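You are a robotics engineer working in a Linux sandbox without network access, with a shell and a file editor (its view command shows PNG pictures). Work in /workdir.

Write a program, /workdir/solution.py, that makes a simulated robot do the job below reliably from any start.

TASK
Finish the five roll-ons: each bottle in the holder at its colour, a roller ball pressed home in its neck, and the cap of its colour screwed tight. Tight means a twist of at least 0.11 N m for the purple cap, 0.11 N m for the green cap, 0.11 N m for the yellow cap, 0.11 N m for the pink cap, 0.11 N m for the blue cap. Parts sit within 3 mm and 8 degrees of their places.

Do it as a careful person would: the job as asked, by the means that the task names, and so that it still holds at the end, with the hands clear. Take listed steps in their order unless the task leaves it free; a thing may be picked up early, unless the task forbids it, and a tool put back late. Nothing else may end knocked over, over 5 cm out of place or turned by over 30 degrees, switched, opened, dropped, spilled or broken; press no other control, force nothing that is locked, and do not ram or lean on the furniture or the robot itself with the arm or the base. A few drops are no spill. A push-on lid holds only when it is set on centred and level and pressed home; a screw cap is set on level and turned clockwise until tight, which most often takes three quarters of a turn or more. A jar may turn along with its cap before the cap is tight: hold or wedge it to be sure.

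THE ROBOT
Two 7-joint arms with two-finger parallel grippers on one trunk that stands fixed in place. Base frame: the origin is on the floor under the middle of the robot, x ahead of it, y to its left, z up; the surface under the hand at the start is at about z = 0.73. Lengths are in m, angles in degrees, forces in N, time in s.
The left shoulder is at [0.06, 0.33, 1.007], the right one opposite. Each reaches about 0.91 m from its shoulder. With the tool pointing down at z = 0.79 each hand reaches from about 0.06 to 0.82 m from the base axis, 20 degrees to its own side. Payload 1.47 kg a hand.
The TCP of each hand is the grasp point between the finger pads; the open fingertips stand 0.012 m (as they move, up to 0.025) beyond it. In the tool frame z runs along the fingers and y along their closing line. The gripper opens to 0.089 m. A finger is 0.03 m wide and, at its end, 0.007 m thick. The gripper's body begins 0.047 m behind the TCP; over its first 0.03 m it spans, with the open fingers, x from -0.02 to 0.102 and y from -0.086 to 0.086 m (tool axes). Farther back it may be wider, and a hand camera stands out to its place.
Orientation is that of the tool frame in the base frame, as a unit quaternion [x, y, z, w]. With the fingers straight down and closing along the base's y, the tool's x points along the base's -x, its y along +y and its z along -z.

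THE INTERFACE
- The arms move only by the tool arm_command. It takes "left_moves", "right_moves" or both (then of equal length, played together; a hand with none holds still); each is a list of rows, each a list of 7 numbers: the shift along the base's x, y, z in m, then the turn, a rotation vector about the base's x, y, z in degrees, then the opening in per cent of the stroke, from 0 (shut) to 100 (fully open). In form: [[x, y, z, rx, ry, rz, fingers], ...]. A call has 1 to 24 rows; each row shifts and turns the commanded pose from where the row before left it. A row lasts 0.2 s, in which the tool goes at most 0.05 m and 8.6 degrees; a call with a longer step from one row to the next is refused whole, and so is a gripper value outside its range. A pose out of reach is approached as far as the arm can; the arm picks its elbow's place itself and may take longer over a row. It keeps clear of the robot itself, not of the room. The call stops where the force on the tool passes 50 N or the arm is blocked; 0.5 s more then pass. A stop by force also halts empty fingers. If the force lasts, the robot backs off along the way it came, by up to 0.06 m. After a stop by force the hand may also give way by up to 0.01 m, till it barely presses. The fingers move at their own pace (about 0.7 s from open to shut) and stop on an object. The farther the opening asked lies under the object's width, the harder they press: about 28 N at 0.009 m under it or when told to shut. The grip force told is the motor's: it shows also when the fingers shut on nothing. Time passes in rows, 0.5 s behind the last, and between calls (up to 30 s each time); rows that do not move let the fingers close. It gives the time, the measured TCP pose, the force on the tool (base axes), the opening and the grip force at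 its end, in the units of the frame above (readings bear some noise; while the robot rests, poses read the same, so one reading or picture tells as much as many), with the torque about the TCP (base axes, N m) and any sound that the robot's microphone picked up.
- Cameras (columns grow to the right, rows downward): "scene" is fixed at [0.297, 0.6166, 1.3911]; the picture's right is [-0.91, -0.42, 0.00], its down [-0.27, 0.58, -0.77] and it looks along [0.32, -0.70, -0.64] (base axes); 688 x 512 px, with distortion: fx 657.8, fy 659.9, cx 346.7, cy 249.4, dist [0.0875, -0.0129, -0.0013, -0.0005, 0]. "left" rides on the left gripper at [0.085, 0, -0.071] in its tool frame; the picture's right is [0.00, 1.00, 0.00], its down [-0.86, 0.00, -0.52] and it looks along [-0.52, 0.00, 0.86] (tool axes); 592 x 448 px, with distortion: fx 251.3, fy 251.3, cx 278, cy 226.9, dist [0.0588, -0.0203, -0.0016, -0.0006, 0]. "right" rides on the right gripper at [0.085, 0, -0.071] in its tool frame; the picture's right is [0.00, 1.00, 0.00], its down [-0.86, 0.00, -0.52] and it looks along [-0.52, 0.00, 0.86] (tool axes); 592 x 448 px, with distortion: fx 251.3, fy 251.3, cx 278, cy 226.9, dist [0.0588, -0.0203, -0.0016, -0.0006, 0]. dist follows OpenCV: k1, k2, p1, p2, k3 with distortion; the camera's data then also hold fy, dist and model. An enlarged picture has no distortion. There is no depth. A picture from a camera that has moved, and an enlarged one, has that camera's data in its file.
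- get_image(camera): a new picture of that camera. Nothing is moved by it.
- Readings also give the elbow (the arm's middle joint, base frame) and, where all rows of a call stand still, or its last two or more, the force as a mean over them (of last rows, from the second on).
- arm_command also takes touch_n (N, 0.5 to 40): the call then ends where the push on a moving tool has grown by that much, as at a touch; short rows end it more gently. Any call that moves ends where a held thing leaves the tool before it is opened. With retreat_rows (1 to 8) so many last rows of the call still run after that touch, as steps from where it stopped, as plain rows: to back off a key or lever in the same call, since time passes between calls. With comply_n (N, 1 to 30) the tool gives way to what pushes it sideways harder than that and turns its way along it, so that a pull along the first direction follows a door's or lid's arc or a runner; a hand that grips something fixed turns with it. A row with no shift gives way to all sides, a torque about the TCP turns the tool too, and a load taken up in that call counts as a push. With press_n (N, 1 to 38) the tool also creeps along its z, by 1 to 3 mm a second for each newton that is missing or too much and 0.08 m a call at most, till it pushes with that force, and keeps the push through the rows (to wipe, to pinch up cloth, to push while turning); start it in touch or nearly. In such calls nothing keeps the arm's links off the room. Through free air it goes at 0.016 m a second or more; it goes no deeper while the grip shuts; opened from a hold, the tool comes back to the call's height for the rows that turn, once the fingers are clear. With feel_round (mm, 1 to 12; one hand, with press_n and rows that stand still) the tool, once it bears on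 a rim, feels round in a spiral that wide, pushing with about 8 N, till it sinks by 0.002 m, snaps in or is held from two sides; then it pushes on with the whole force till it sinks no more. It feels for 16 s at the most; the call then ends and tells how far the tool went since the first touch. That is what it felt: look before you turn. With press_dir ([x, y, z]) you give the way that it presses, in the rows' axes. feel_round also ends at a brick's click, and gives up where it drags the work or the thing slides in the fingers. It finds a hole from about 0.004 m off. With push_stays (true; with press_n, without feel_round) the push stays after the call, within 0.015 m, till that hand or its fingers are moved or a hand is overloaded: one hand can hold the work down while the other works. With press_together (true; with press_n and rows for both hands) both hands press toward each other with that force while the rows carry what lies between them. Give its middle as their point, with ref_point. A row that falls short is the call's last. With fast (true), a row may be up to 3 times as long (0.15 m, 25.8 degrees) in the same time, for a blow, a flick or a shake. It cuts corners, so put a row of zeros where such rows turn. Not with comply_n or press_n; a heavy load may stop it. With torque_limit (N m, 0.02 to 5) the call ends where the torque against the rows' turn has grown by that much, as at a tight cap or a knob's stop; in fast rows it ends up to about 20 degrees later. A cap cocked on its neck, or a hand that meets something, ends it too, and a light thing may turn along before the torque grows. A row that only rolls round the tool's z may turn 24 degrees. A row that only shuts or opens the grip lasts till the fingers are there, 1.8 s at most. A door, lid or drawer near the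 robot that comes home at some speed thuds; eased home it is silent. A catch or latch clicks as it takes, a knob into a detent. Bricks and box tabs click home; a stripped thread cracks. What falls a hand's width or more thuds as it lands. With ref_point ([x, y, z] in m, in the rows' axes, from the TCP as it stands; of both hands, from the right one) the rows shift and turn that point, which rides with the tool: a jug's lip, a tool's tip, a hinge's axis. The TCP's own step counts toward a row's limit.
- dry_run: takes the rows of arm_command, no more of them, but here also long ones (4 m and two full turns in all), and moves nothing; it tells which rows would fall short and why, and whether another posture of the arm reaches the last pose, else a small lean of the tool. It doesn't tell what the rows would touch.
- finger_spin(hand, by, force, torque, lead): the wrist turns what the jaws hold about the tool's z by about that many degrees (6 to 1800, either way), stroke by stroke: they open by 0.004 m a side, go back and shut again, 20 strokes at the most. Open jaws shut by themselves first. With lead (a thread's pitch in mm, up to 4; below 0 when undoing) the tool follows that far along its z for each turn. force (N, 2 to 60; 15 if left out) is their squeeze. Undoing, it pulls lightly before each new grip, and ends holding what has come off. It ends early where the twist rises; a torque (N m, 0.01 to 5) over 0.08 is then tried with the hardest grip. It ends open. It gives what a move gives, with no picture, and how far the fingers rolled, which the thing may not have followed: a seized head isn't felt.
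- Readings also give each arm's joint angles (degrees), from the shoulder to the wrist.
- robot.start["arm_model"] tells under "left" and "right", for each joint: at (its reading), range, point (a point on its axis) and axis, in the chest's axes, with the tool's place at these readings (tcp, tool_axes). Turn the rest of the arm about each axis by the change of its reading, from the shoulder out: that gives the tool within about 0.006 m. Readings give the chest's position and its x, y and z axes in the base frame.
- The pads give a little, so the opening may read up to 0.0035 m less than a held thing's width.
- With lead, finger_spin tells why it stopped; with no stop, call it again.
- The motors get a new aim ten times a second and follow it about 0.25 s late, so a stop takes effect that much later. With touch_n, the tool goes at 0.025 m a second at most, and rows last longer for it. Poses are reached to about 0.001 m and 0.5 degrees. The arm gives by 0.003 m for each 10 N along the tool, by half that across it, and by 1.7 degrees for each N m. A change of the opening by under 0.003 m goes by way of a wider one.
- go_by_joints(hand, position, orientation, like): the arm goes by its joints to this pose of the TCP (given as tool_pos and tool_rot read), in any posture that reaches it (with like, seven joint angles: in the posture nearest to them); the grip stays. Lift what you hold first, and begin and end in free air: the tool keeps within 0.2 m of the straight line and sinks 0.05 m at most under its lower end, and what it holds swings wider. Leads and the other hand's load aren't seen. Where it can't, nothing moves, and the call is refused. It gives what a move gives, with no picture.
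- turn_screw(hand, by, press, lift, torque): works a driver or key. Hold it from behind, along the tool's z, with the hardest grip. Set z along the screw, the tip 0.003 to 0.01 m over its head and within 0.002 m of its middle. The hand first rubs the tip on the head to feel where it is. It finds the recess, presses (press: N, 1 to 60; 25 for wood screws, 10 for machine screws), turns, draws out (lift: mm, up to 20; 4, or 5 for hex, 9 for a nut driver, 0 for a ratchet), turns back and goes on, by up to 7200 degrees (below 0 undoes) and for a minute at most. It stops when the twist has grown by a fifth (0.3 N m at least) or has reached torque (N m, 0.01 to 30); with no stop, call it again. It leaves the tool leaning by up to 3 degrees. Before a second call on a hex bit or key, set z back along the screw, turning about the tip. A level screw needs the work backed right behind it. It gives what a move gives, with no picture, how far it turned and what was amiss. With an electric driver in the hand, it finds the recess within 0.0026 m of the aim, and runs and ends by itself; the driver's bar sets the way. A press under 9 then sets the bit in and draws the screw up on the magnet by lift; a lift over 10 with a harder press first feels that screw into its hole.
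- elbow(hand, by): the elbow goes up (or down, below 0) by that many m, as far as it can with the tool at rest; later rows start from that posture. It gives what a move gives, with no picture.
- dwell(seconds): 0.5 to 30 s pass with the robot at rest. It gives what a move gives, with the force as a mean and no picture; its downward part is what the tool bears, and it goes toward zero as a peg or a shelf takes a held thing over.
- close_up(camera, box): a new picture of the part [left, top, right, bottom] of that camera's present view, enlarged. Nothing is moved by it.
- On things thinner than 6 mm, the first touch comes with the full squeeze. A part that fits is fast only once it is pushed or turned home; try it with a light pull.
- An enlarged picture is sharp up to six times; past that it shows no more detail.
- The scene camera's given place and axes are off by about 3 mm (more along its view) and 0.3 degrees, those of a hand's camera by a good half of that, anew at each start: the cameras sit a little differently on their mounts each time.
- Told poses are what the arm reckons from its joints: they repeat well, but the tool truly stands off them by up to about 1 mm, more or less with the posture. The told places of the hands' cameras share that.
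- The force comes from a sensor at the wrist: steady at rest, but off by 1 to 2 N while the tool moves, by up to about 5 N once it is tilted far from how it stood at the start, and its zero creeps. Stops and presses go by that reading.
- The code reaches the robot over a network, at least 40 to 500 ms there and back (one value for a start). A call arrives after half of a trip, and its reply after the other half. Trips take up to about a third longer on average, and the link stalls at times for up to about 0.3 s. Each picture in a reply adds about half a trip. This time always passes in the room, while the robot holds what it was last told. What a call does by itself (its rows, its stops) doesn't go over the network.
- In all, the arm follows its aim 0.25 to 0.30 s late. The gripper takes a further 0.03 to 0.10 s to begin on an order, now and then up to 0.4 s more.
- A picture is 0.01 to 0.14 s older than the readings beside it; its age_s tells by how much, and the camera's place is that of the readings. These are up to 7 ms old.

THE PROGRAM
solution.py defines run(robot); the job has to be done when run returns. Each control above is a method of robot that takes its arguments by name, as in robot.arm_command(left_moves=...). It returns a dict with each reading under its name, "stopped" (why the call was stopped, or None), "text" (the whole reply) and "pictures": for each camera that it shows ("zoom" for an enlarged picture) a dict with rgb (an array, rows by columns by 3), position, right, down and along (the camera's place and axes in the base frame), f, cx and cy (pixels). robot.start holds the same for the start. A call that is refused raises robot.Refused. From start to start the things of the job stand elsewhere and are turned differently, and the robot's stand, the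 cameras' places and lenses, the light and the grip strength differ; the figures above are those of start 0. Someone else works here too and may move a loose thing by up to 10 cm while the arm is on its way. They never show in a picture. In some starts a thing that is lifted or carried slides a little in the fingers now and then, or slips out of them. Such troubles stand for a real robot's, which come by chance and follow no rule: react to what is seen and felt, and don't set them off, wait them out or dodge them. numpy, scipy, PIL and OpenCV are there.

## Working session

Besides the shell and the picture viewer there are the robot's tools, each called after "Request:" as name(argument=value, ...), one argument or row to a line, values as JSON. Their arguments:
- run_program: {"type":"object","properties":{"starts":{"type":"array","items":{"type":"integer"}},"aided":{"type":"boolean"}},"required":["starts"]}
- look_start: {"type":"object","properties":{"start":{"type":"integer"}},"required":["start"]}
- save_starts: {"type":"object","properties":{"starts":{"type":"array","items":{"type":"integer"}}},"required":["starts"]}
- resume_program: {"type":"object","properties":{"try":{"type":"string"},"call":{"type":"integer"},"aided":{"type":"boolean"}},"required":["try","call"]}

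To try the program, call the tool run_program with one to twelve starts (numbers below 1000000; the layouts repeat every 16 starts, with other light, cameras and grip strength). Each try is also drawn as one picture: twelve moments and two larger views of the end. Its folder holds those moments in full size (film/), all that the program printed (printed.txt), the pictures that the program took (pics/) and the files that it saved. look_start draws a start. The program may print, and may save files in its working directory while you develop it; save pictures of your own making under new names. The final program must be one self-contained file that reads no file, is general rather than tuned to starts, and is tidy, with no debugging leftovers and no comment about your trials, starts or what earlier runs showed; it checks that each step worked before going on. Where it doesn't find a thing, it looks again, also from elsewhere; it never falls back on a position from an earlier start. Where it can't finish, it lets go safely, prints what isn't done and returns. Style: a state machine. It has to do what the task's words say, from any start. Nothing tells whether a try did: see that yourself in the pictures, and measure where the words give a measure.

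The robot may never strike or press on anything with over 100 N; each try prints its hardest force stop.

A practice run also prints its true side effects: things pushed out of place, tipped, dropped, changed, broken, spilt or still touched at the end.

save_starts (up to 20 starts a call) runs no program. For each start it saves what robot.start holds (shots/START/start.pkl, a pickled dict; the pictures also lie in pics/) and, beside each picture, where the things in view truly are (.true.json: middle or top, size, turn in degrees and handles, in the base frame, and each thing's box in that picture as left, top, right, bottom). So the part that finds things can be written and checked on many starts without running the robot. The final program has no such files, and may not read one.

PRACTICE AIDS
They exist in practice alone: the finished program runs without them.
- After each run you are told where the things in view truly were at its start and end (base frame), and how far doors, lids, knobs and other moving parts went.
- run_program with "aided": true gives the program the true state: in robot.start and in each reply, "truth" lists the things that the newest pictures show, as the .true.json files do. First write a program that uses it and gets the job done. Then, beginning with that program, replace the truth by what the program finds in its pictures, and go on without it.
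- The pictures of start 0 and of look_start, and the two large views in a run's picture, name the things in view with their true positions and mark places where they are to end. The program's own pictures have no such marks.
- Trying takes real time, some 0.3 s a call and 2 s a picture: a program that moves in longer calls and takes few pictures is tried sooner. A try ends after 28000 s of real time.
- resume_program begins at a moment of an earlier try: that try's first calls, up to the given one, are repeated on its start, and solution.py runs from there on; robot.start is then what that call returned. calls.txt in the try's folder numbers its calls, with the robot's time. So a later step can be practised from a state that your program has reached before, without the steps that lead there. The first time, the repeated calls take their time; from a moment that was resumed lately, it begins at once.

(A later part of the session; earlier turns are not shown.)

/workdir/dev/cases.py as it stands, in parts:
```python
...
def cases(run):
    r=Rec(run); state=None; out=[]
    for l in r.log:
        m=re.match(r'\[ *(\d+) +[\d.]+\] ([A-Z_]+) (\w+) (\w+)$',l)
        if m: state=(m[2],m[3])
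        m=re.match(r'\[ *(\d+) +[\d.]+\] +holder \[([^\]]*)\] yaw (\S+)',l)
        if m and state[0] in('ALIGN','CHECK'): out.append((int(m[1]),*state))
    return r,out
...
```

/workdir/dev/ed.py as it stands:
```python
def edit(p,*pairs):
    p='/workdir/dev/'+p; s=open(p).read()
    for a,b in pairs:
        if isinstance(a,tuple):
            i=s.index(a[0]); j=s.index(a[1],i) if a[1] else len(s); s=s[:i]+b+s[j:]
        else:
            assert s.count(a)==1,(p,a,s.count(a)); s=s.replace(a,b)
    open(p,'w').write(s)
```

Request:
run_program(
  starts=[0,1,2,3,4,5,6,7],
  aided=true,
)

```text
start 0: the program ran to its end; ended at 1610 s after 743 calls; force stops 0; side effects: none; picture: runs/011_start0/film.png
truly, at the start (base frame, m): bottle holder middle [0.626, 0.008, 0.746], turned -84.0 degrees; purple bottle middle [0.512, 0.257, 0.766], turned 12.0 degrees; green bottle middle [0.76, 0.149, 0.766], turned -21.0 degrees; yellow bottle middle [0.611, 0.298, 0.766], turned 4.0 degrees; pink bottle middle [0.381, 0.098, 0.766], turned 137.0 degrees; blue bottle middle [0.721, 0.22, 0.766], turned 87.0 degrees; roller ball middle [0.733, 0.147, 0.738], turned 152.0 degrees; purple cap middle [0.625, -0.272, 0.747], turned 103.0 degrees; roller ball middle [0.791, 0.031, 0.743], turned -69.0 degrees; green cap middle [0.576, -0.205, 0.747], turned 19.0 degrees; roller ball middle [0.796, -0.026, 0.743], turned -120.0 degrees; yellow cap middle [0.537, -0.022, 0.747], turned 162.0 degrees; roller ball middle [0.736, -0.067, 0.75], turned 93.0 degrees; pink cap middle [0.648, -0.217, 0.747], turned 123.0 degrees; roller ball middle [0.738, -0.108, 0.75], turned 93.0 degrees; blue cap middle [0.461, -0.255, 0.747], turned 59.0 degrees
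truly, at the end (base frame, m): bottle holder middle [0.626, 0.008, 0.746], turned -84.0 degrees; purple bottle middle [0.613, 0.123, 0.778], turned 6.0 degrees; green bottle middle [0.62, 0.065, 0.778], turned -84.0 degrees; yellow bottle middle [0.626, 0.007, 0.778], turned -82.0 degrees; pink bottle middle [0.632, -0.05, 0.778], turned 94.0 degrees; blue bottle middle [0.638, -0.108, 0.778], turned 95.0 degrees; purple cap middle [0.613, 0.123, 0.818], turned 148.0 degrees; green cap middle [0.62, 0.065, 0.818], turned 50.0 degrees; yellow cap middle [0.626, 0.007, 0.818], turned 134.0 degrees; pink cap middle [0.632, -0.05, 0.819], turned 140.0 degrees; blue cap middle [0.638, -0.108, 0.818], turned 59.0 degrees; blue peg middle [0.39, -0.678, 0.754], turned 90.0 degrees; thumb nut middle [0.55, 0.475, 0.737], turned 90.0 degrees; thumb nut middle [0.55, 0.417, 0.737], turned 90.0 degrees; peg strip middle [0.48, -0.678, 0.74], turned -90.0 degrees; thumb nut middle [0.606, 0.475, 0.737], turned 90.0 degrees
seat: the blue bottle does not go in
carry: the left arm was stopped on its way: stopped in row 14 (left hand): the held thing left the tool; the commanded pose is now the measured one
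approach: the roller ball is not where it was
approach: the right arm does not get to its place
grasp: the roller ball is no longer in the fingers
survey: the left arm was stopped on its way: stopped in row 1 (left hand): the held thing left the tool; the commanded pose is now the measured one
approach: the right arm does not get to its place
5 of 5 roll-ons are finished.

start 1: the program ran to its end; ended at 1108 s after 533 calls; force stops 0; side effects: none; picture: runs/011_start1/film.png
truly, at the start (base frame, m): bottle holder middle [0.549, 0.063, 0.746], turned -92.0 degrees; purple bottle middle [0.486, 0.372, 0.766], turned 128.0 degrees; green bottle middle [0.682, 0.226, 0.766], turned 60.0 degrees; yellow bottle middle [0.797, 0.3, 0.766], turned 50.0 degrees; pink bottle middle [0.475, 0.287, 0.766], turned 15.0 degrees; blue bottle middle [0.618, 0.27, 0.766], turned 171.0 degrees; roller ball middle [0.73, 0.177, 0.738], turned 127.0 degrees; purple cap middle [0.676, -0.219, 0.747], turned -91.0 degrees; roller ball middle [0.737, 0.117, 0.743], turned -132.0 degrees; green cap middle [0.663, -0.109, 0.747], turned 15.0 degrees; roller ball middle [0.72, 0.004, 0.743], turned 61.0 degrees; yellow cap middle [0.55, -0.165, 0.747], turned -150.0 degrees; roller ball middle [0.623, -0.016, 0.743], turned -28.0 degrees; pink cap middle [0.602, -0.136, 0.747], turned -9.0 degrees; roller ball middle [0.735, -0.048, 0.743], turned 85.0 degrees; blue cap middle [0.377, -0.188, 0.747], turned -108.0 degrees
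truly, at the end (base frame, m): bottle holder middle [0.549, 0.063, 0.746], turned -92.0 degrees; purple bottle middle [0.552, 0.179, 0.778], turned 0.0 degrees; green bottle middle [0.55, 0.121, 0.778], turned 88.0 degrees; yellow bottle middle [0.549, 0.063, 0.778], turned -4.0 degrees; pink bottle middle [0.547, 0.005, 0.778], turned -90.0 degrees; blue bottle middle [0.545, -0.053, 0.778], turned 180.0 degrees; purple cap middle [0.552, 0.179, 0.818], turned -59.0 degrees; green cap middle [0.55, 0.121, 0.818], turned -15.0 degrees; yellow cap middle [0.549, 0.063, 0.819], turned -121.0 degrees; pink cap middle [0.547, 0.005, 0.818], turned 8.0 degrees; blue cap middle [0.545, -0.053, 0.818], turned -107.0 degrees; blue peg middle [0.34, -0.628, 0.754], turned 90.0 degrees; thumb nut middle [0.5, 0.467, 0.737], turned 90.0 degrees; thumb nut middle [0.5, 0.525, 0.737], turned 90.0 degrees; peg strip middle [0.43, -0.628, 0.74], turned -90.0 degrees; thumb nut middle [0.556, 0.467, 0.737], turned 90.0 degrees
approach: the right arm does not get to its place
5 of 5 roll-ons are finished.

start 2: the program ran to its end; ended at 1004 s after 455 calls; force stops 0; side effects: none; picture: runs/011_start2/film.png
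truly, at the start (base frame, m): bottle holder middle [0.52, -0.069, 0.746], turned -86.0 degrees; purple bottle middle [0.52, 0.145, 0.766], turned 48.0 degrees; green bottle middle [0.588, 0.19, 0.766], turned -69.0 degrees; yellow bottle middle [0.547, 0.284, 0.766], turned -51.0 degrees; pink bottle middle [0.389, 0.003, 0.766], turned -110.0 degrees; blue bottle middle [0.594, 0.121, 0.766], turned -23.0 degrees; roller ball middle [0.649, 0.131, 0.743], turned -51.0 degrees; purple cap middle [0.564, -0.262, 0.747], turned 6.0 degrees; roller ball middle [0.67, -0.018, 0.75], turned 90.0 degrees; green cap middle [0.616, -0.195, 0.747], turned -2.0 degrees; roller ball middle [0.611, -0.02, 0.743], turned -2.0 degrees; yellow cap middle [0.373, -0.245, 0.747], turned -17.0 degrees; roller ball middle [0.67, -0.102, 0.75], turned 90.0 degrees; pink cap middle [0.64, -0.362, 0.747], turned -118.0 degrees; roller ball middle [0.744, -0.157, 0.743], turned 72.0 degrees; blue cap middle [0.561, -0.328, 0.747], turned -141.0 degrees
truly, at the end (base frame, m): bottle holder middle [0.52, -0.069, 0.746], turned -86.0 degrees; purple bottle middle [0.513, 0.046, 0.778], turned 4.0 degrees; green bottle middle [0.517, -0.012, 0.778], turned -176.0 degrees; yellow bottle middle [0.52, -0.069, 0.778], turned -87.0 degrees; pink bottle middle [0.524, -0.127, 0.778], turned -176.0 degrees; blue bottle middle [0.528, -0.185, 0.778], turned -87.0 degrees; roller ball middle [0.524, -0.127, 0.818], turned -80.0 degrees; purple cap middle [0.513, 0.046, 0.818], turned 88.0 degrees; green cap middle [0.517, -0.012, 0.818], turned 30.0 degrees; yellow cap middle [0.52, -0.069, 0.818], turned -2.0 degrees; roller ball middle [0.528, -0.185, 0.818], turned 89.0 degrees; pink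 cap middle [0.524, -0.127, 0.818], turned -87.0 degrees; roller ball middle [0.517, -0.012, 0.818], turned 88.0 degrees; blue cap middle [0.528, -0.185, 0.818], turned -128.0 degrees; thumb nut middle [0.5, 0.425, 0.737], turned 90.0 degrees; thumb nut middle [0.5, 0.367, 0.737], turned 90.0 degrees
choose: there is no way to take the roller ball
5 of 5 roll-ons are finished.

start 3: the program ran to its end; ended at 1201 s after 596 calls; force stops 0; side effects: none; picture: runs/011_start3/film.png
truly, at the start (base frame, m): bottle holder middle [0.504, -0.046, 0.746], turned -86.0 degrees; purple bottle middle [0.502, 0.307, 0.766], turned 55.0 degrees; green bottle middle [0.665, 0.154, 0.766], turned -128.0 degrees; yellow bottle middle [0.626, 0.289, 0.766], turned 171.0 degrees; pink bottle middle [0.34, 0.081, 0.766], turned -132.0 degrees; blue bottle middle [0.566, 0.175, 0.766], turned 162.0 degrees; roller ball middle [0.583, 0.046, 0.743], turned 143.0 degrees; purple cap middle [0.603, -0.277, 0.747], turned 83.0 degrees; roller ball middle [0.614, 0.128, 0.743], turned 116.0 degrees; green cap middle [0.676, -0.206, 0.747], turned -2.0 degrees; roller ball middle [0.665, -0.056, 0.75], turned 93.0 degrees; yellow cap middle [0.527, -0.271, 0.747], turned -171.0 degrees; roller ball middle [0.725, -0.055, 0.743], turned 32.0 degrees; pink cap middle [0.732, -0.188, 0.747], turned -144.0 degrees; roller ball middle [0.745, -0.122, 0.743], turned 148.0 degrees; blue cap middle [0.587, -0.331, 0.747], turned -137.0 degrees
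truly, at the end (base frame, m): bottle holder middle [0.504, -0.046, 0.746], turned -86.0 degrees; purple bottle middle [0.496, 0.07, 0.778], turned 94.0 degrees; green bottle middle [0.5, 0.011, 0.778], turned -177.0 degrees; yellow bottle middle [0.504, -0.046, 0.778], turned 93.0 degrees; pink bottle middle [0.508, -0.104, 0.778], turned -176.0 degrees; blue bottle middle [0.512, -0.162, 0.778], turned 94.0 degrees; roller ball middle [0.508, -0.104, 0.818], turned 128.0 degrees; roller ball middle [0.5, 0.011, 0.818], turned 143.0 degrees; roller ball middle [0.496, 0.07, 0.818], turned 107.0 degrees; roller ball middle [0.504, -0.046, 0.818], turned 30.0 degrees; pink cap middle [0.508, -0.104, 0.818], turned -23.0 degrees; blue cap middle [0.512, -0.162, 0.818], turned -122.0 degrees; thumb nut middle [0.5, 0.425, 0.737], turned 90.0 degrees; thumb nut middle [0.5, 0.367, 0.737], turned 90.0 degrees; blue peg middle [0.34, -0.728, 0.754], turned 90.0 degrees; thumb nut middle [0.556, 0.367, 0.737], turned 90.0 degrees
grasp: the fingers did not shut on the roller ball
approach: the roller ball is not where it was
choose: there is no way to take the roller ball
approach: the roller ball is not where it was
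approach: the roller ball is not where it was
choose: there is no way to take the roller ball
choose: no ball for the green roll-on is to be seen
5 of 5 roll-ons are finished.

start 4: the program ran to its end; ended at 937 s after 441 calls; force stops 0; side effects: none; picture: runs/011_start4/film.png
truly, at the start (base frame, m): bottle holder middle [0.457, -0.01, 0.746], turned 121.0 degrees; purple bottle middle [0.609, 0.19, 0.766], turned -25.0 degrees; green bottle middle [0.681, 0.155, 0.766], turned 179.0 degrees; yellow bottle middle [0.598, 0.289, 0.766], turned -168.0 degrees; pink bottle middle [0.501, 0.215, 0.766], turned 79.0 degrees; blue bottle middle [0.625, 0.09, 0.766], turned 84.0 degrees; roller ball middle [0.722, 0.079, 0.743], turned 70.0 degrees; purple cap middle [0.681, -0.28, 0.747], turned 61.0 degrees; roller ball middle [0.735, 0.002, 0.743], turned 81.0 degrees; green cap middle [0.583, -0.263, 0.747], turned 131.0 degrees; roller ball middle [0.724, -0.047, 0.743], turned 58.0 degrees; yellow cap middle [0.425, -0.249, 0.747], turned 11.0 degrees; roller ball middle [0.727, -0.132, 0.743], turned 79.0 degrees; pink cap middle [0.73, -0.246, 0.747], turned 176.0 degrees; roller ball middle [0.631, -0.22, 0.743], turned -165.0 degrees; blue cap middle [0.514, -0.254, 0.747], turned -160.0 degrees
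truly, at the end (base frame, m): bottle holder middle [0.457, -0.01, 0.746], turned 121.0 degrees; purple bottle middle [0.517, -0.11, 0.778], turned -59.0 degrees; green bottle middle [0.487, -0.06, 0.778], turned 121.0 degrees; yellow bottle middle [0.457, -0.01, 0.778], turned 122.0 degrees; pink bottle middle [0.428, 0.04, 0.778], turned 32.0 degrees; blue bottle middle [0.398, 0.089, 0.778], turned 32.0 degrees; roller ball middle [0.517, -0.11, 0.818], turned 56.0 degrees; purple cap middle [0.517, -0.11, 0.818], turned 100.0 degrees; green cap middle [0.487, -0.06, 0.818], turned 162.0 degrees; roller ball middle [0.487, -0.06, 0.818], turned 86.0 degrees; yellow cap middle [0.457, -0.01, 0.818], turned 41.0 degrees; pink cap middle [0.428, 0.04, 0.818], turned -108.0 degrees; blue cap middle [0.398, 0.089, 0.818], turned -129.0 degrees; thumb nut middle [0.5, 0.425, 0.737], turned 90.0 degrees; thumb nut middle [0.5, 0.367, 0.737], turned 90.0 degrees; thumb nut middle [0.556, 0.425, 0.737], turned 90.0 degrees
5 of 5 roll-ons are finished.

start 5: the program ran to its end; ended at 908 s after 430 calls; force stops 0; side effects: none; picture: runs/011_start5/film.png
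truly, at the start (base frame, m): bottle holder middle [0.496, -0.004, 0.746], turned -90.0 degrees; purple bottle middle [0.492, 0.321, 0.766], turned 45.0 degrees; green bottle middle [0.608, 0.281, 0.766], turned 4.0 degrees; yellow bottle middle [0.675, 0.325, 0.766], turned -167.0 degrees; pink bottle middle [0.481, 0.211, 0.766], turned 22.0 degrees; blue bottle middle [0.694, 0.194, 0.766], turned -95.0 degrees; roller ball middle [0.63, 0.13, 0.743], turned -112.0 degrees; purple cap middle [0.621, -0.295, 0.747], turned 108.0 degrees; roller ball middle [0.581, 0.116, 0.743], turned -115.0 degrees; green cap middle [0.525, -0.213, 0.747], turned -73.0 degrees; roller ball middle [0.67, -0.01, 0.75], turned 90.0 degrees; yellow cap middle [0.33, -0.106, 0.747], turned -110.0 degrees; roller ball middle [0.595, -0.165, 0.743], turned 167.0 degrees; pink cap middle [0.59, -0.228, 0.747], turned 98.0 degrees; roller ball middle [0.652, -0.247, 0.743], turned -7.0 degrees; blue cap middle [0.406, -0.288, 0.747], turned 81.0 degrees
truly, at the end (base frame, m): bottle holder middle [0.496, -0.004, 0.746], turned -90.0 degrees; purple bottle middle [0.495, 0.112, 0.778], turned 0.0 degrees; green bottle middle [0.495, 0.055, 0.778], turned 0.0 degrees; yellow bottle middle [0.496, -0.003, 0.778], turned 90.0 degrees; pink bottle middle [0.496, -0.062, 0.778], turned -2.0 degrees; blue bottle middle [0.497, -0.12, 0.778], turned 179.0 degrees; roller ball middle [0.495, 0.055, 0.818], turned -113.0 degrees; purple cap middle [0.495, 0.112, 0.818], turned 152.0 degrees; roller ball middle [0.497, -0.12, 0.818], turned -147.0 degrees; green cap middle [0.495, 0.055, 0.818], turned -43.0 degrees; roller ball middle [0.497, -0.062, 0.818], turned 73.0 degrees; yellow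 cap middle [0.496, -0.003, 0.818], turned -126.0 degrees; pink cap middle [0.496, -0.062, 0.819], turned 113.0 degrees; blue cap middle [0.497, -0.12, 0.819], turned 112.0 degrees; thumb nut middle [0.5, 0.475, 0.737], turned 90.0 degrees; thumb nut middle [0.5, 0.417, 0.737], turned 90.0 degrees
5 of 5 roll-ons are finished.

start 6: the program ran to its end; ended at 1036 s after 473 calls; force stops 0; side effects: none; picture: runs/011_start6/film.png
truly, at the start (base frame, m): bottle holder middle [0.563, 0.023, 0.746], turned 60.0 degrees; purple bottle middle [0.539, 0.307, 0.766], turned 18.0 degrees; green bottle middle [0.781, 0.224, 0.766], turned 64.0 degrees; yellow bottle middle [0.683, 0.352, 0.766], turned -155.0 degrees; pink bottle middle [0.626, 0.284, 0.766], turned 148.0 degrees; blue bottle middle [0.682, 0.249, 0.766], turned 113.0 degrees; roller ball middle [0.827, 0.007, 0.743], turned 115.0 degrees; purple cap middle [0.757, -0.332, 0.747], turned -77.0 degrees; roller ball middle [0.706, -0.088, 0.743], turned -4.0 degrees; green cap middle [0.653, -0.233, 0.747], turned 101.0 degrees; roller ball middle [0.702, 0.038, 0.743], turned -74.0 degrees; yellow cap middle [0.626, -0.163, 0.747], turned -70.0 degrees; roller ball middle [0.724, -0.053, 0.743], turned 177.0 degrees; pink cap middle [0.729, -0.266, 0.747], turned 75.0 degrees; roller ball middle [0.837, -0.094, 0.743], turned 60.0 degrees; blue cap middle [0.532, -0.215, 0.747], turned 72.0 degrees
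truly, at the end (base frame, m): bottle holder middle [0.563, 0.023, 0.746], turned 60.0 degrees; purple bottle middle [0.505, -0.078, 0.778], turned -31.0 degrees; green bottle middle [0.535, -0.027, 0.778], turned -31.0 degrees; yellow bottle middle [0.563, 0.023, 0.778], turned 152.0 degrees; pink bottle middle [0.592, 0.074, 0.778], turned -120.0 degrees; blue bottle middle [0.62, 0.124, 0.778], turned 61.0 degrees; purple cap middle [0.505, -0.078, 0.818], turned -47.0 degrees; green cap middle [0.535, -0.027, 0.819], turned 116.0 degrees; yellow cap middle [0.563, 0.023, 0.818], turned -53.0 degrees; pink cap middle [0.592, 0.074, 0.818], turned 105.0 degrees; blue cap middle [0.62, 0.124, 0.818], turned 102.0 degrees; blue peg middle [0.44, -0.678, 0.754], turned 90.0 degrees; thumb nut middle [0.6, 0.475, 0.737], turned 90.0 degrees; thumb nut middle [0.6, 0.417, 0.737], turned 90.0 degrees; peg strip middle [0.53, -0.678, 0.74], turned -90.0 degrees; thumb nut middle [0.656, 0.475, 0.737], turned 90.0 degrees
5 of 5 roll-ons are finished.

start 7: the program ran to its end; ended at 1135 s after 575 calls; force stops 0; side effects: none; picture: runs/011_start7/film.png
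truly, at the start (base frame, m): bottle holder middle [0.528, 0.018, 0.746], turned -85.0 degrees; purple bottle middle [0.646, 0.356, 0.766], turned -117.0 degrees; green bottle middle [0.658, 0.253, 0.766], turned -81.0 degrees; yellow bottle middle [0.783, 0.27, 0.766], turned -56.0 degrees; pink bottle middle [0.502, 0.225, 0.766], turned -151.0 degrees; blue bottle middle [0.595, 0.236, 0.766], turned 23.0 degrees; roller ball middle [0.722, 0.118, 0.743], turned -151.0 degrees; purple cap middle [0.579, -0.205, 0.747], turned 10.0 degrees; roller ball middle [0.657, 0.004, 0.75], turned 88.0 degrees; green cap middle [0.636, -0.216, 0.747], turned 57.0 degrees; roller ball middle [0.736, 0.036, 0.743], turned -15.0 degrees; yellow cap middle [0.526, -0.234, 0.747], turned -5.0 degrees; roller ball middle [0.735, -0.059, 0.743], turned -13.0 degrees; pink cap middle [0.65, -0.285, 0.747], turned -90.0 degrees; roller ball middle [0.728, -0.171, 0.743], turned 138.0 degrees; blue cap middle [0.452, -0.226, 0.747], turned -161.0 degrees
truly, at the end (base frame, m): bottle holder middle [0.528, 0.018, 0.746], turned -85.0 degrees; purple bottle middle [0.519, 0.134, 0.778], turned -177.0 degrees; green bottle middle [0.524, 0.076, 0.778], turned -85.0 degrees; yellow bottle middle [0.528, 0.018, 0.778], turned -174.0 degrees; pink bottle middle [0.533, -0.039, 0.778], turned -175.0 degrees; blue bottle middle [0.538, -0.097, 0.778], turned -87.0 degrees; roller ball middle [0.524, 0.076, 0.818], turned 179.0 degrees; purple cap middle [0.519, 0.134, 0.819], turned 43.0 degrees; roller ball middle [0.519, 0.134, 0.818], turned 101.0 degrees; green cap middle [0.524, 0.076, 0.818], turned 87.0 degrees; roller ball middle [0.528, 0.018, 0.818], turned 32.0 degrees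; yellow cap middle [0.528, 0.018, 0.818], turned 27.0 degrees; pink cap middle [0.533, -0.039, 0.818], turned -60.0 degrees; roller ball middle [0.533, -0.039, 0.818], turned 154.0 degrees; blue cap middle [0.538, -0.097, 0.819], turned -146.0 degrees; thumb nut middle [0.5, 0.475, 0.737], turned 90.0 degrees
check: the holder is not where it was
check: the holder is not where it was
5 of 5 roll-ons are finished.
```

```bash
cd /workdir; cp dev/sol.py tmp/sol_011.py
grep -n "!!\|PRESS\|RETAKE\|SET_DOWN\|go_by" runs/011_start*/dev.txt | cut -c10-190; grep -c elbow runs/011_start*/dev.txt; grep -h "END cpu" runs/011_start*/dev.txt
```

```text
start0/dev.txt:111:[ 150  258.7]   !! Trouble the blue bottle does not go in
start0/dev.txt:114:[ 153  265.2] SET_DOWN blue left
start0/dev.txt:259:[ 340  606.5]   !! Trouble the left arm was stopped on its way: stopped in row 14 (left hand): the held thing left the tool; the commanded pose is now the measure
start0/dev.txt:284:[ 378  681.8] SET_DOWN blue left
start0/dev.txt:291:[ 390  701.2]   !! Trouble the roller ball is not where it was
start0/dev.txt:311:[ 422  765.4] SET_DOWN blue right
start0/dev.txt:319:[ 435  793.2]   !! OutOfReach the right arm does not get to its place
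start0/dev.txt:337:[ 463  847.0]   !! Trouble the roller ball is no longer in the fingers
start0/dev.txt:341:[ 464  847.9]   !! Trouble the left arm was stopped on its way: stopped in row 1 (left hand): the held thing left the tool; the commanded pose is now the measured
start0/dev.txt:362:[ 494  898.0]   !! OutOfReach the right arm does not get to its place
start0/dev.txt:381:[ 524  955.1] SET_DOWN blue left
start0/dev.txt:395:[ 545 1002.0] SET_DOWN blue right
start1/dev.txt:209:[ 263  417.6] SET_DOWN green left
start1/dev.txt:216:[ 276  443.7]   !! OutOfReach the right arm does not get to its place
start1/dev.txt:236:[ 308  500.0] SET_DOWN green left
start1/dev.txt:251:[ 330  546.3] SET_DOWN green right
start2/dev.txt:190:[ 242  409.8]   !! Trouble there is no way to take the roller ball
start3/dev.txt:141:[ 184  287.6]   !! Trouble the fingers did not shut on the roller ball
start3/dev.txt:176:[ 231  366.1]   !! Trouble the roller ball is not where it was
start3/dev.txt:225:[ 293  466.0]   !! Trouble there is no way to take the roller ball
start3/dev.txt:238:[ 315  501.6]   !! Trouble the roller ball is not where it was
start3/dev.txt:253:[ 340  541.5]   !! Trouble the roller ball is not where it was
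start3/dev.txt:264:[ 359  568.8]   !! Trouble there is no way to take the roller ball
start3/dev.txt:274:[ 377  598.7]   !! Trouble no ball for the green roll-on is to be seen
start7/dev.txt:131:[ 171  270.8]   !! Trouble the holder is not where it was
start7/dev.txt:281:[ 348  553.6]   !! Trouble the holder is not where it was
runs/011_start0/dev.txt:28
runs/011_start1/dev.txt:26
runs/011_start2/dev.txt:6
runs/011_start3/dev.txt:15
runs/011_start4/dev.txt:11
runs/011_start5/dev.txt:2
runs/011_start6/dev.txt:8
runs/011_start7/dev.txt:105
[ 743 1610.0] END cpu 95
[ 533 1107.8] END cpu 65
[ 455 1003.8] END cpu 61
[ 596 1201.0] END cpu 94
[ 441  937.4] END cpu 56
[ 430  908.1] END cpu 57
[ 473 1035.7] END cpu 58
[ 575 1135.0] END cpu 66
```

View /workdir/runs/011_start0/film.png

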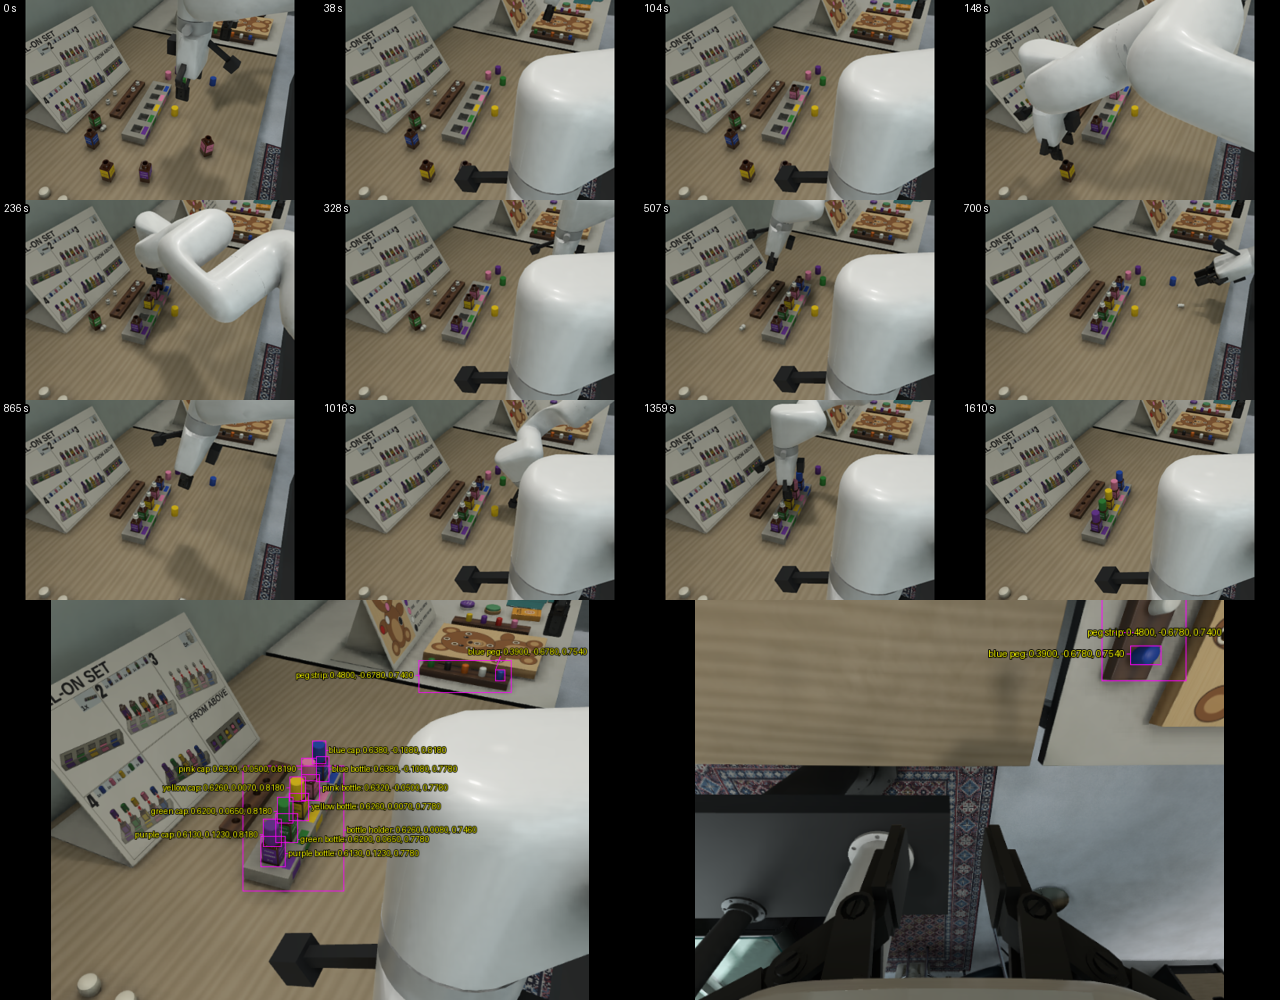

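```bash
cd /workdir; sed -n '78,116p' runs/011_start0/dev.txt | cut -c1-185; echo; sed -n '250,400p' runs/011_start0/dev.txt | grep -v " cap \|holder\|SURVEY\|CARRY" | cut -c1-175
```

```text
[ 106  186.6]      holder [0.6259 0.0071 0.7292] yaw -84.0 score 0.92 | err [-0.1 -0.9 -0.8] true yaw -84 tilt 0
[ 106  186.6]     count 1 [0.81, 0.05, 0.01]
[ 106  186.6]     seated yellow bottle [0.6261 0.0069 0.7772] yaw -84 tilt 0.0 score 0.57 | err [ 0.1 -0.1 -0.8] true yaw -84 tilt 0 off [ 0.3 -0.2  0. ]
[ 106  186.6] PLAN blue bottle left cost 1.1 grip [0.7147 0.2192 0.7917] 360/16 open 0.045 -> blue [ 0.6373 -0.1014  0.8029] -84/16
[ 106  186.6] APPROACH blue left
[ 110  192.3]     refit blue bottle [0.7215 0.2197 0.766 ] yaw 87 tilt 0.0 score 0.74 | err [ 0.5 -0.3  0. ] true yaw 87 tilt 0
[ 110  192.3] GRASP blue left
[ 112  199.3]     arm_command 5  [] [0.7147, 0.2202, 0.7907] [0.0, 0.3, 0.5] 0.0452
[ 114  203.3] CARRY blue left
[ 115  206.5] ALIGN blue left
[ 118  207.8]     held blue bottle [ 0.6382 -0.1053  0.888 ] yaw 6 tilt 5.6 score 0.00 | err [ 0.2  2.7 -0. ] true yaw 6 tilt 0 in hand [-3.4 -0.  25.1] w 0.03
[ 118  207.8]      holder [0.626  0.0071 0.7299] yaw -84.1 score 0.94 | err [-0.  -0.9 -0.1] true yaw -84 tilt 0
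[ 122  212.4]     held blue bottle [ 0.6376 -0.1085  0.8184] yaw 6 tilt 0.3 score 0.00 | err [-0.4  2.5  0.4] true yaw 5 tilt 5 in hand [-3.5 -0.  24.9] w 0.03
[ 122  212.4]      holder [0.6266 0.0074 0.7299] yaw -84.5 score 0.86 | err [ 0.6 -0.6 -0.1] true yaw -84 tilt 0
[ 122  212.4] SEAT blue left
[ 124  216.5]     arm_command 5  [] [0.6374, -0.1019, 0.8264] [-0.2, 0.3, -0.5] 0.03
[ 125  219.0]     arm_command 6 stopped in row 9 (left hand): the force on the tool changed by as much as was asked; the c [] [0.6387, -0.1023, 0.8215] [0.0, -0.1, 0.4] 0.03
[ 127  221.4]     arm_command 5  [] [0.6373, -0.1001, 0.8269] [-0.3, 0.2, -0.8] 0.03
[ 128  223.9]     arm_command 6 stopped in row 8 (left hand): the force on the tool changed by as much as was asked; the c [] [0.6369, -0.0999, 0.8209] [0.0, 0.0, 0.4] 0.03
[ 130  226.3]     arm_command 5  [] [0.638, -0.1051, 0.8277] [-0.5, 0.1, -0.8] 0.03
[ 131  228.7]     arm_command 6 stopped in row 8 (left hand): the force on the tool changed by as much as was asked; the c [] [0.6373, -0.1053, 0.8215] [-0.4, -0.2, 0.8] 0.03
[ 133  231.1]     arm_command 5  [] [0.6395, -0.1019, 0.827] [-0.2, 0.1, -0.7] 0.03
[ 134  233.4]     arm_command 6 stopped in row 8 (left hand): the force on the tool changed by as much as was asked; the c [] [0.6392, -0.1025, 0.8214] [-0.4, 0.0, 0.0] 0.03
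[ 136  235.9]     arm_command 5  [] [0.6344, -0.1021, 0.8268] [-0.8, 0.3, -1.0] 0.03
[ 137  238.4]     arm_command 6 stopped in row 8 (left hand): the force on the tool changed by as much as was asked; the c [] [0.6361, -0.1024, 0.8212] [0.2, 0.3, 1.0] 0.03
[ 139  240.8]     arm_command 5  [] [0.639, -0.099, 0.8269] [-0.3, 0.1, -1.0] 0.03
[ 140  243.0]     arm_command 6 stopped in row 7 (left hand): the force on the tool changed by as much as was asked; the c [] [0.6396, -0.1005, 0.8226] [-1.6, 0.1, 0.3] 0.03
[ 142  245.4]     arm_command 5  [] [0.6349, -0.1055, 0.8267] [-0.4, 0.2, -0.9] 0.03
[ 143  247.6]     arm_command 6 stopped in row 7 (left hand): the force on the tool changed by as much as was asked; the c [] [0.6342, -0.1064, 0.8234] [-0.3, -0.3, 0.2] 0.03
[ 145  250.0]     arm_command 5  [] [0.634, -0.0996, 0.8269] [-0.2, 0.3, -0.6] 0.03
[ 146  252.7]     arm_command 6 stopped in row 9 (left hand): the force on the tool changed by as much as was asked; the c [] [0.6362, -0.0976, 0.8192] [1.2, 2.5, -0.6] 0.03
[ 149  256.5]     arm_command 5  [] [0.6409, -0.1051, 0.8275] [-0.2, 0.3, -0.9] 0.03
[ 150  258.7]     arm_command 6 stopped in row 7 (left hand): the force on the tool changed by as much as was asked; the c [] [0.6397, -0.1063, 0.8217] [-1.6, 0.1, 1.0] 0.03
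[ 150  258.7]   !! Trouble the blue bottle does not go in
[ 150  258.7] RECOVER blue left
[ 153  265.2]      elbow [16.3, 10.8, 38.8, 122.6, 11.4, 31.8, -45.2]
[ 153  265.2] SET_DOWN blue left
[ 156  266.5]     held blue bottle [ 0.3599 -0.1382  0.888 ] yaw 0 tilt 0.2 score 0.00 | err [-0.1  2.8 -0. ] true yaw 0 tilt 6 in hand [-3.3 -0.1 25. ] w 0.03
[ 158  274.2]     arm_command 5  [] [0.3594, -0.1326, 0.7975] [0.1, 0.4, -0.5] 0.03

[ 331  583.7]     count 2 [0.85, 0.88, 0.0]
[ 331  583.7]     seated roller ball [0.6138 0.1224 0.818 ] yaw -84 tilt 0.0 score 0.77 | err [-0.2  0.4 -0. ] true yaw -74 tilt 0 off [ 0.4 -0.1  0.3]
[ 331  583.7] PLAN roller ball left cost 21.8 grip [0.7313 0.1581 0.7591] 96/-12 open 0.03 -> None [0.3712 0.282  0.7591] 0/-12
[ 331  583.7] APPROACH blue left
[ 335  590.3]     refit roller ball [0.7358 0.1465 0.7384] yaw -90 tilt 97.0 score 0.95 | err [-0.2 -0.5  0.4] true yaw 170 tilt 97
[ 335  590.3] GRASP blue left
[ 337  598.5]     arm_command 5  [] [0.7355, 0.1575, 0.7585] [-0.5, 0.5, 0.1] 0.0296
[ 340  606.5]     arm_command  stopped in row 14 (left hand): the held thing left the tool; the commanded pose is now the ['heard: thud'] [0.371, 0.2822, 0.8802] [-0.4, 0.6, -
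[ 340  606.5]   !! Trouble the left arm was stopped on its way: stopped in row 14 (left hand): the held thing left the tool; the commanded pose is now the measured one
[ 340  606.5] RECOVER blue left
[ 350  623.2]      elbow [-8.0, -43.8, -14.0, 146.9, -10.1, 76.4, -15.8]
[ 359  636.3]      roller ball [0.4066 0.2754 0.7384] yaw 173 tilt 97.0 score 0.88 | err [-3.4  0.4  0.4] true yaw 93 tilt 97
[ 359  636.3] CHECK blue right
[ 363  645.0]     count 1 [0.87, 0.02, 0.0]
[ 363  645.0]     seated blue bottle [ 0.6381 -0.1082  0.7773] yaw -84 tilt 0.0 score 0.74 | err [ 0.1 -1.2 -0.7] true yaw 96 tilt 0 off [-0.   0.2  0.1]
[ 363  645.0] PLAN roller ball right cost 16.2 grip [0.3887 0.2774 0.7571] 353/59 open 0.03 -> None [ 0.378  -0.1276  0.7586] 30/-38
[ 363  645.0] APPROACH blue right
[ 367  651.9]     refit roller ball [0.4102 0.2736 0.7384] yaw -4 tilt 97.0 score 0.95 | err [ 0.2 -1.4  0.4] true yaw 93 tilt 97
[ 367  651.9] PLAN roller ball left cost 21.2 grip [0.4161 0.2732 0.7571] -4/0 open 0.03 -> None [ 0.3542 -0.1395  0.7571] -165/0
[ 367  651.9] APPROACH blue right
[ 369  660.4]      elbow [7.8, -47.9, -25.6, 146.2, -18.9, 79.1, -6.5]
[ 373  664.2]     refit roller ball [0.4094 0.2743 0.7384] yaw -4 tilt 97.0 score 0.80 | err [-0.6 -0.7  0.4] true yaw 93 tilt 97
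[ 373  664.2] GRASP blue left
[ 375  672.4]     arm_command 5  [] [0.4158, 0.2742, 0.7573] [-0.6, 0.7, -0.3] 0.03
[ 378  681.8] SET_DOWN blue left
[ 381  683.1]     held roller ball [ 0.3596 -0.1383  0.8602] yaw -164 tilt 96.4 score 0.00 | err [0.6 0.7 0.2] true yaw -68 tilt 97 in hand [-6.2  0.  19. ] w 0.0176
[ 383  688.5]     arm_command 5 stopped in row 12 (left hand): the held thing left the tool; the commanded pose is now the [] [0.3547, -0.1395, 0.8287] [-0.8, 0.8, -0.3] 0.0
[ 383  688.5]     let go [ 0.5  0.  71.6] w 0.0
[ 385  691.9] PLAN roller ball left cost 16.3 grip [ 0.3432 -0.1429  0.7571] 16/59 open 0.03 -> None [0.378  0.1316 0.7586] 330/-38
[ 385  691.9] APPROACH blue left
[ 390  701.2]     refit roller ball [ 0.3618 -0.1392  0.743 ] yaw 0 tilt 0.0 score 0.00 | err [-33.2  -9.2   5. ] true yaw -65 tilt 97
[ 390  701.2]   !! Trouble the roller ball is not where it was
[ 390  701.2] RECOVER blue left
[ 392  707.9]      elbow [29.5, -25.7, -27.5, 136.0, -14.3, 57.4, 10.0]
[ 395  711.3]      elbow [7.1, -22.8, -7.8, 136.4, -3.4, 56.0, 1.1]
[ 403  725.2]      elbow [-1.8, -44.8, -18.6, 146.4, -13.4, 77.5, -12.4]
[ 404  726.5]      elbow [-8.2, -43.9, -14.1, 146.9, -9.9, 76.1, -16.3]
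[ 413  739.4]      roller ball [ 0.393  -0.1308  0.7384] yaw 15 tilt 97.0 score 0.93 | err [-2.  -0.8  0.4] true yaw -65 tilt 97
[ 413  739.4] PLAN roller ball right cost 21.5 grip [ 0.3988 -0.1293  0.7571] 15/0 open 0.03 -> None [0.354  0.282  0.7571] 180/0
[ 413  739.4] APPROACH blue right
[ 417  747.8]     refit roller ball [ 0.3946 -0.1311  0.7384] yaw 15 tilt 97.0 score 0.87 | err [-0.4 -1.1  0.4] true yaw -65 tilt 97
[ 417  747.8] GRASP blue right
[ 419  755.9]     arm_command 5  [] [0.4001, -0.1294, 0.7571] [-0.4, 0.0, 0.3] 0.03
[ 422  765.4] SET_DOWN blue right
[ 425  766.6]     held roller ball [0.3592 0.2818 0.8602] yaw 180 tilt 97.4 score 0.00 | err [ 1.2 -0.2  0.2] true yaw 102 tilt 98 in hand [-5.7  0.  18.6] w 0.0172
[ 427  774.3]     arm_command 5  [] [0.3543, 0.2823, 0.7638] [-0.4, -0.1, -0.1] 0.0172
[ 428  778.0]     arm_command 3 stopped in row 14 (right hand): the force on the tool changed by as much as was asked; the [] [0.3543, 0.2823, 0.7567] [-0.1, -0.2, 0.5] 0.0172
[ 428  778.0]     let go [ 0.3  0.3 -0.4] w 0.0172
[ 430  782.0] PLAN roller ball right cost 16.2 grip [0.342  0.2824 0.7571] 360/59 open 0.03 -> None [ 0.378  -0.1276  0.7586] 30/-38
[ 430  782.0] APPROACH blue right
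[ 433  791.1]      elbow [82.5, 32.0, -12.2, 101.4, -73.0, 32.9, 111.1]
[ 435  793.2]   !! OutOfReach the right arm does not get to its place
[ 435  793.2] RECOVER blue right
[ 437  800.2]      elbow [5.6, -32.4, -15.4, 142.8, -8.0, 59.1, -4.4]
[ 447  815.9]      elbow [-17.4, -42.4, -7.2, 146.6, -4.7, 75.9, -21.7]
[ 455  827.0]      roller ball [0.359  0.2835 0.7384] yaw 180 tilt 97.0 score 0.95 | err [-0.   0.5  0.4] true yaw 101 tilt 97
[ 455  827.0] PLAN roller ball left cost 20.7 grip [0.3649 0.2834 0.7572] 360/0 open 0.03 -> None [ 0.3658 -0.1365  0.7572] 15/0
[ 455  827.0] APPROACH blue left
[ 459  834.7]     refit roller ball [0.3591 0.2825 0.7384] yaw -179 tilt 97.0 score 0.86 | err [ 0.1 -0.5  0.4] true yaw 101 tilt 97
[ 459  834.7] GRASP blue left
[ 461  842.8]     arm_command 5  [] [0.3649, 0.2826, 0.7564] [-0.9, 0.6, 0.1] 0.03
[ 463  847.0]     arm_command   ['heard: thud'] [0.3655, 0.2827, 0.8788] [-1.0, 0.6, -0.3] 0.0
[ 463  847.0]   !! Trouble the roller ball is no longer in the fingers
[ 463  847.0] RECOVER blue left
[ 464  847.9]     arm_command  stopped in row 1 (left hand): the held thing left the tool; the commanded pose is now the  [] [0.367, 0.2824, 0.8796] [-1.2, 0.4, 1.5] 0.0
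[ 464  847.9]   !! Trouble the left arm was stopped on its way: stopped in row 1 (left hand): the held thing left the tool; the commanded pose is now the measured one
[ 464  847.9] RECOVER blue left
[ 469  855.7]      elbow [19.5, 13.8, -22.6, 103.0, 8.9, 42.8, -6.9]
[ 471  857.2]      elbow [19.5, 13.8, -22.6, 103.0, 8.9, 42.8, -6.9]
[ 473  861.0]      elbow [38.6, 21.9, -20.2, 91.8, -0.5, 46.7, 21.3]
[ 475  862.5]      elbow [38.6, 21.9, -20.2, 91.8, -0.5, 46.7, 21.3]
[ 479  870.5]      elbow [-7.6, -43.8, -14.5, 146.8, -10.2, 76.4, -15.8]
[ 487  882.1]      roller ball [0.3848 0.282  0.7384] yaw 174 tilt 97.0 score 0.87 | err [-4.2  1.   0.4] true yaw 100 tilt 97
[ 487  882.1] CHECK blue right
[ 491  890.4]     count 1 [0.86, 0.03, 0.0]
[ 491  890.4]     seated blue bottle [ 0.6382 -0.1081  0.7772] yaw -84 tilt 0.0 score 0.75 | err [ 0.2 -1.1 -0.8] true yaw 96 tilt 0 off [-0.1  0.1 -0. ]
[ 491  890.4] PLAN roller ball right cost 16.2 grip [0.3669 0.2837 0.7571] 354/59 open 0.03 -> None [ 0.378  -0.1276  0.7586] 30/-38
[ 491  890.4] APPROACH blue right
[ 494  898.0]   !! OutOfReach the right arm does not get to its place
[ 494  898.0] RECOVER blue right
[ 496  904.9]      elbow [11.3, -33.7, -20.4, 142.9, -11.4, 59.4, -2.2]
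[ 499  908.2]      elbow [-5.8, -31.5, -5.8, 143.1, -1.1, 58.4, -10.9]
[ 507  921.5]      elbow [-4.1, -44.8, -17.0, 147.0, -12.4, 76.8, -13.7]
[ 515  932.6]      roller ball [0.3868 0.2817 0.7384] yaw 5 tilt 97.0 score 0.90 | err [-2.2  0.7  0.4] true yaw 100 tilt 97
[ 515  932.6] PLAN roller ball left cost 20.3 grip [0.3928 0.2822 0.7571] 5/0 open 0.03 -> None [0.3642 0.2778 0.7571] -45/0
[ 515  932.6] APPROACH blue left
[ 519  940.5]     refit roller ball [0.3879 0.2807 0.7384] yaw 1 tilt 97.0 score 0.81 | err [-1.1 -0.3  0.4] true yaw 100 tilt 97
[ 519  940.5] GRASP blue left
[ 521  948.6]     arm_command 5  [] [0.3937, 0.2807, 0.7563] [-1.2, 0.3, -0.2] 0.03
[ 524  955.1] SET_DOWN blue left
[ 527  956.4]     held roller ball [0.3605 0.281  0.8604] yaw -45 tilt 96.9 score 0.00 | err [-0.5 -0.   0.4] true yaw 56 tilt 97 in hand [-5.6  0.  18. ] w 0.0172
[ 529  964.1]     arm_command 5  [] [0.364, 0.2783, 0.7629] [-1.0, 0.3, -0.3] 0.0172
[ 530  967.3]     arm_command 3 stopped in row 13 (left hand): the force on the tool changed by as much as was asked; the  [] [0.364, 0.2783, 0.7561] [-1.1, 0.2, -0.3] 0.0172
[ 530  967.3]     let go [-0.2  0.5 -1. ] w 0.0172
[ 532  971.4] PLAN roller ball right cost 16.2 grip [0.3728 0.2696 0.7571] 135/59 open 0.03 -> None [ 0.378  -0.1276  0.7586] 30/-38
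[ 532  971.4] APPROACH blue left
[ 535  981.0]      elbow [60.2, 50.1, -22.7, 75.7, 78.8, 82.4, -122.5]
[ 538  982.3]     refit roller ball [0.3604 0.2815 0.7384] yaw -45 tilt 97.0 score 0.88 | err [ 0.4 -0.5  0.4] true yaw 56 tilt 97
[ 538  982.3] GRASP blue right
[ 540  990.4]     arm_command 5  [] [0.3734, 0.2685, 0.757] [-0.7, -0.7, -0.6] 0.03
[ 543  995.9]      elbow [50.6, 48.1, -7.3, 75.8, 68.4, 75.9, -120.8]
[ 545 1002.0]      elbow [61.1, 23.1, -33.2, 106.8, 9.8, 92.1, -7.1]
[ 545 1002.0] SET_DOWN blue right
[ 548 1003.2]     held roller ball [ 0.3612 -0.138   0.8648] yaw -150 tilt 0.1 score 0.00 | err [ 0.2 -1.  -0.2] true yaw -117 tilt 0 in hand [-6.5  0.  25.2] w 0.0148
[ 550 1010.9]     arm_command 5  [] [0.3781, -0.1272, 0.7664] [-0.3, 0.1, 0.3] 0.0148
[ 551 1014.1]     arm_command 3 stopped in row 12 (right hand): the force on the tool changed by as much as was asked; the [] [0.3782, -0.1273, 0.7592] [-0.4, -0.3, 0.8] 0.014
[ 551 1014.1]     let go [0.2 0.3 0.6] w 0.0148
[ 553 1018.1] PLAN roller ball right cost 0.0 grip [ 0.3603 -0.1375  0.7669] 30/0 open 0.03 -> blue [ 0.6386 -0.1085  0.8419] 15/0
```

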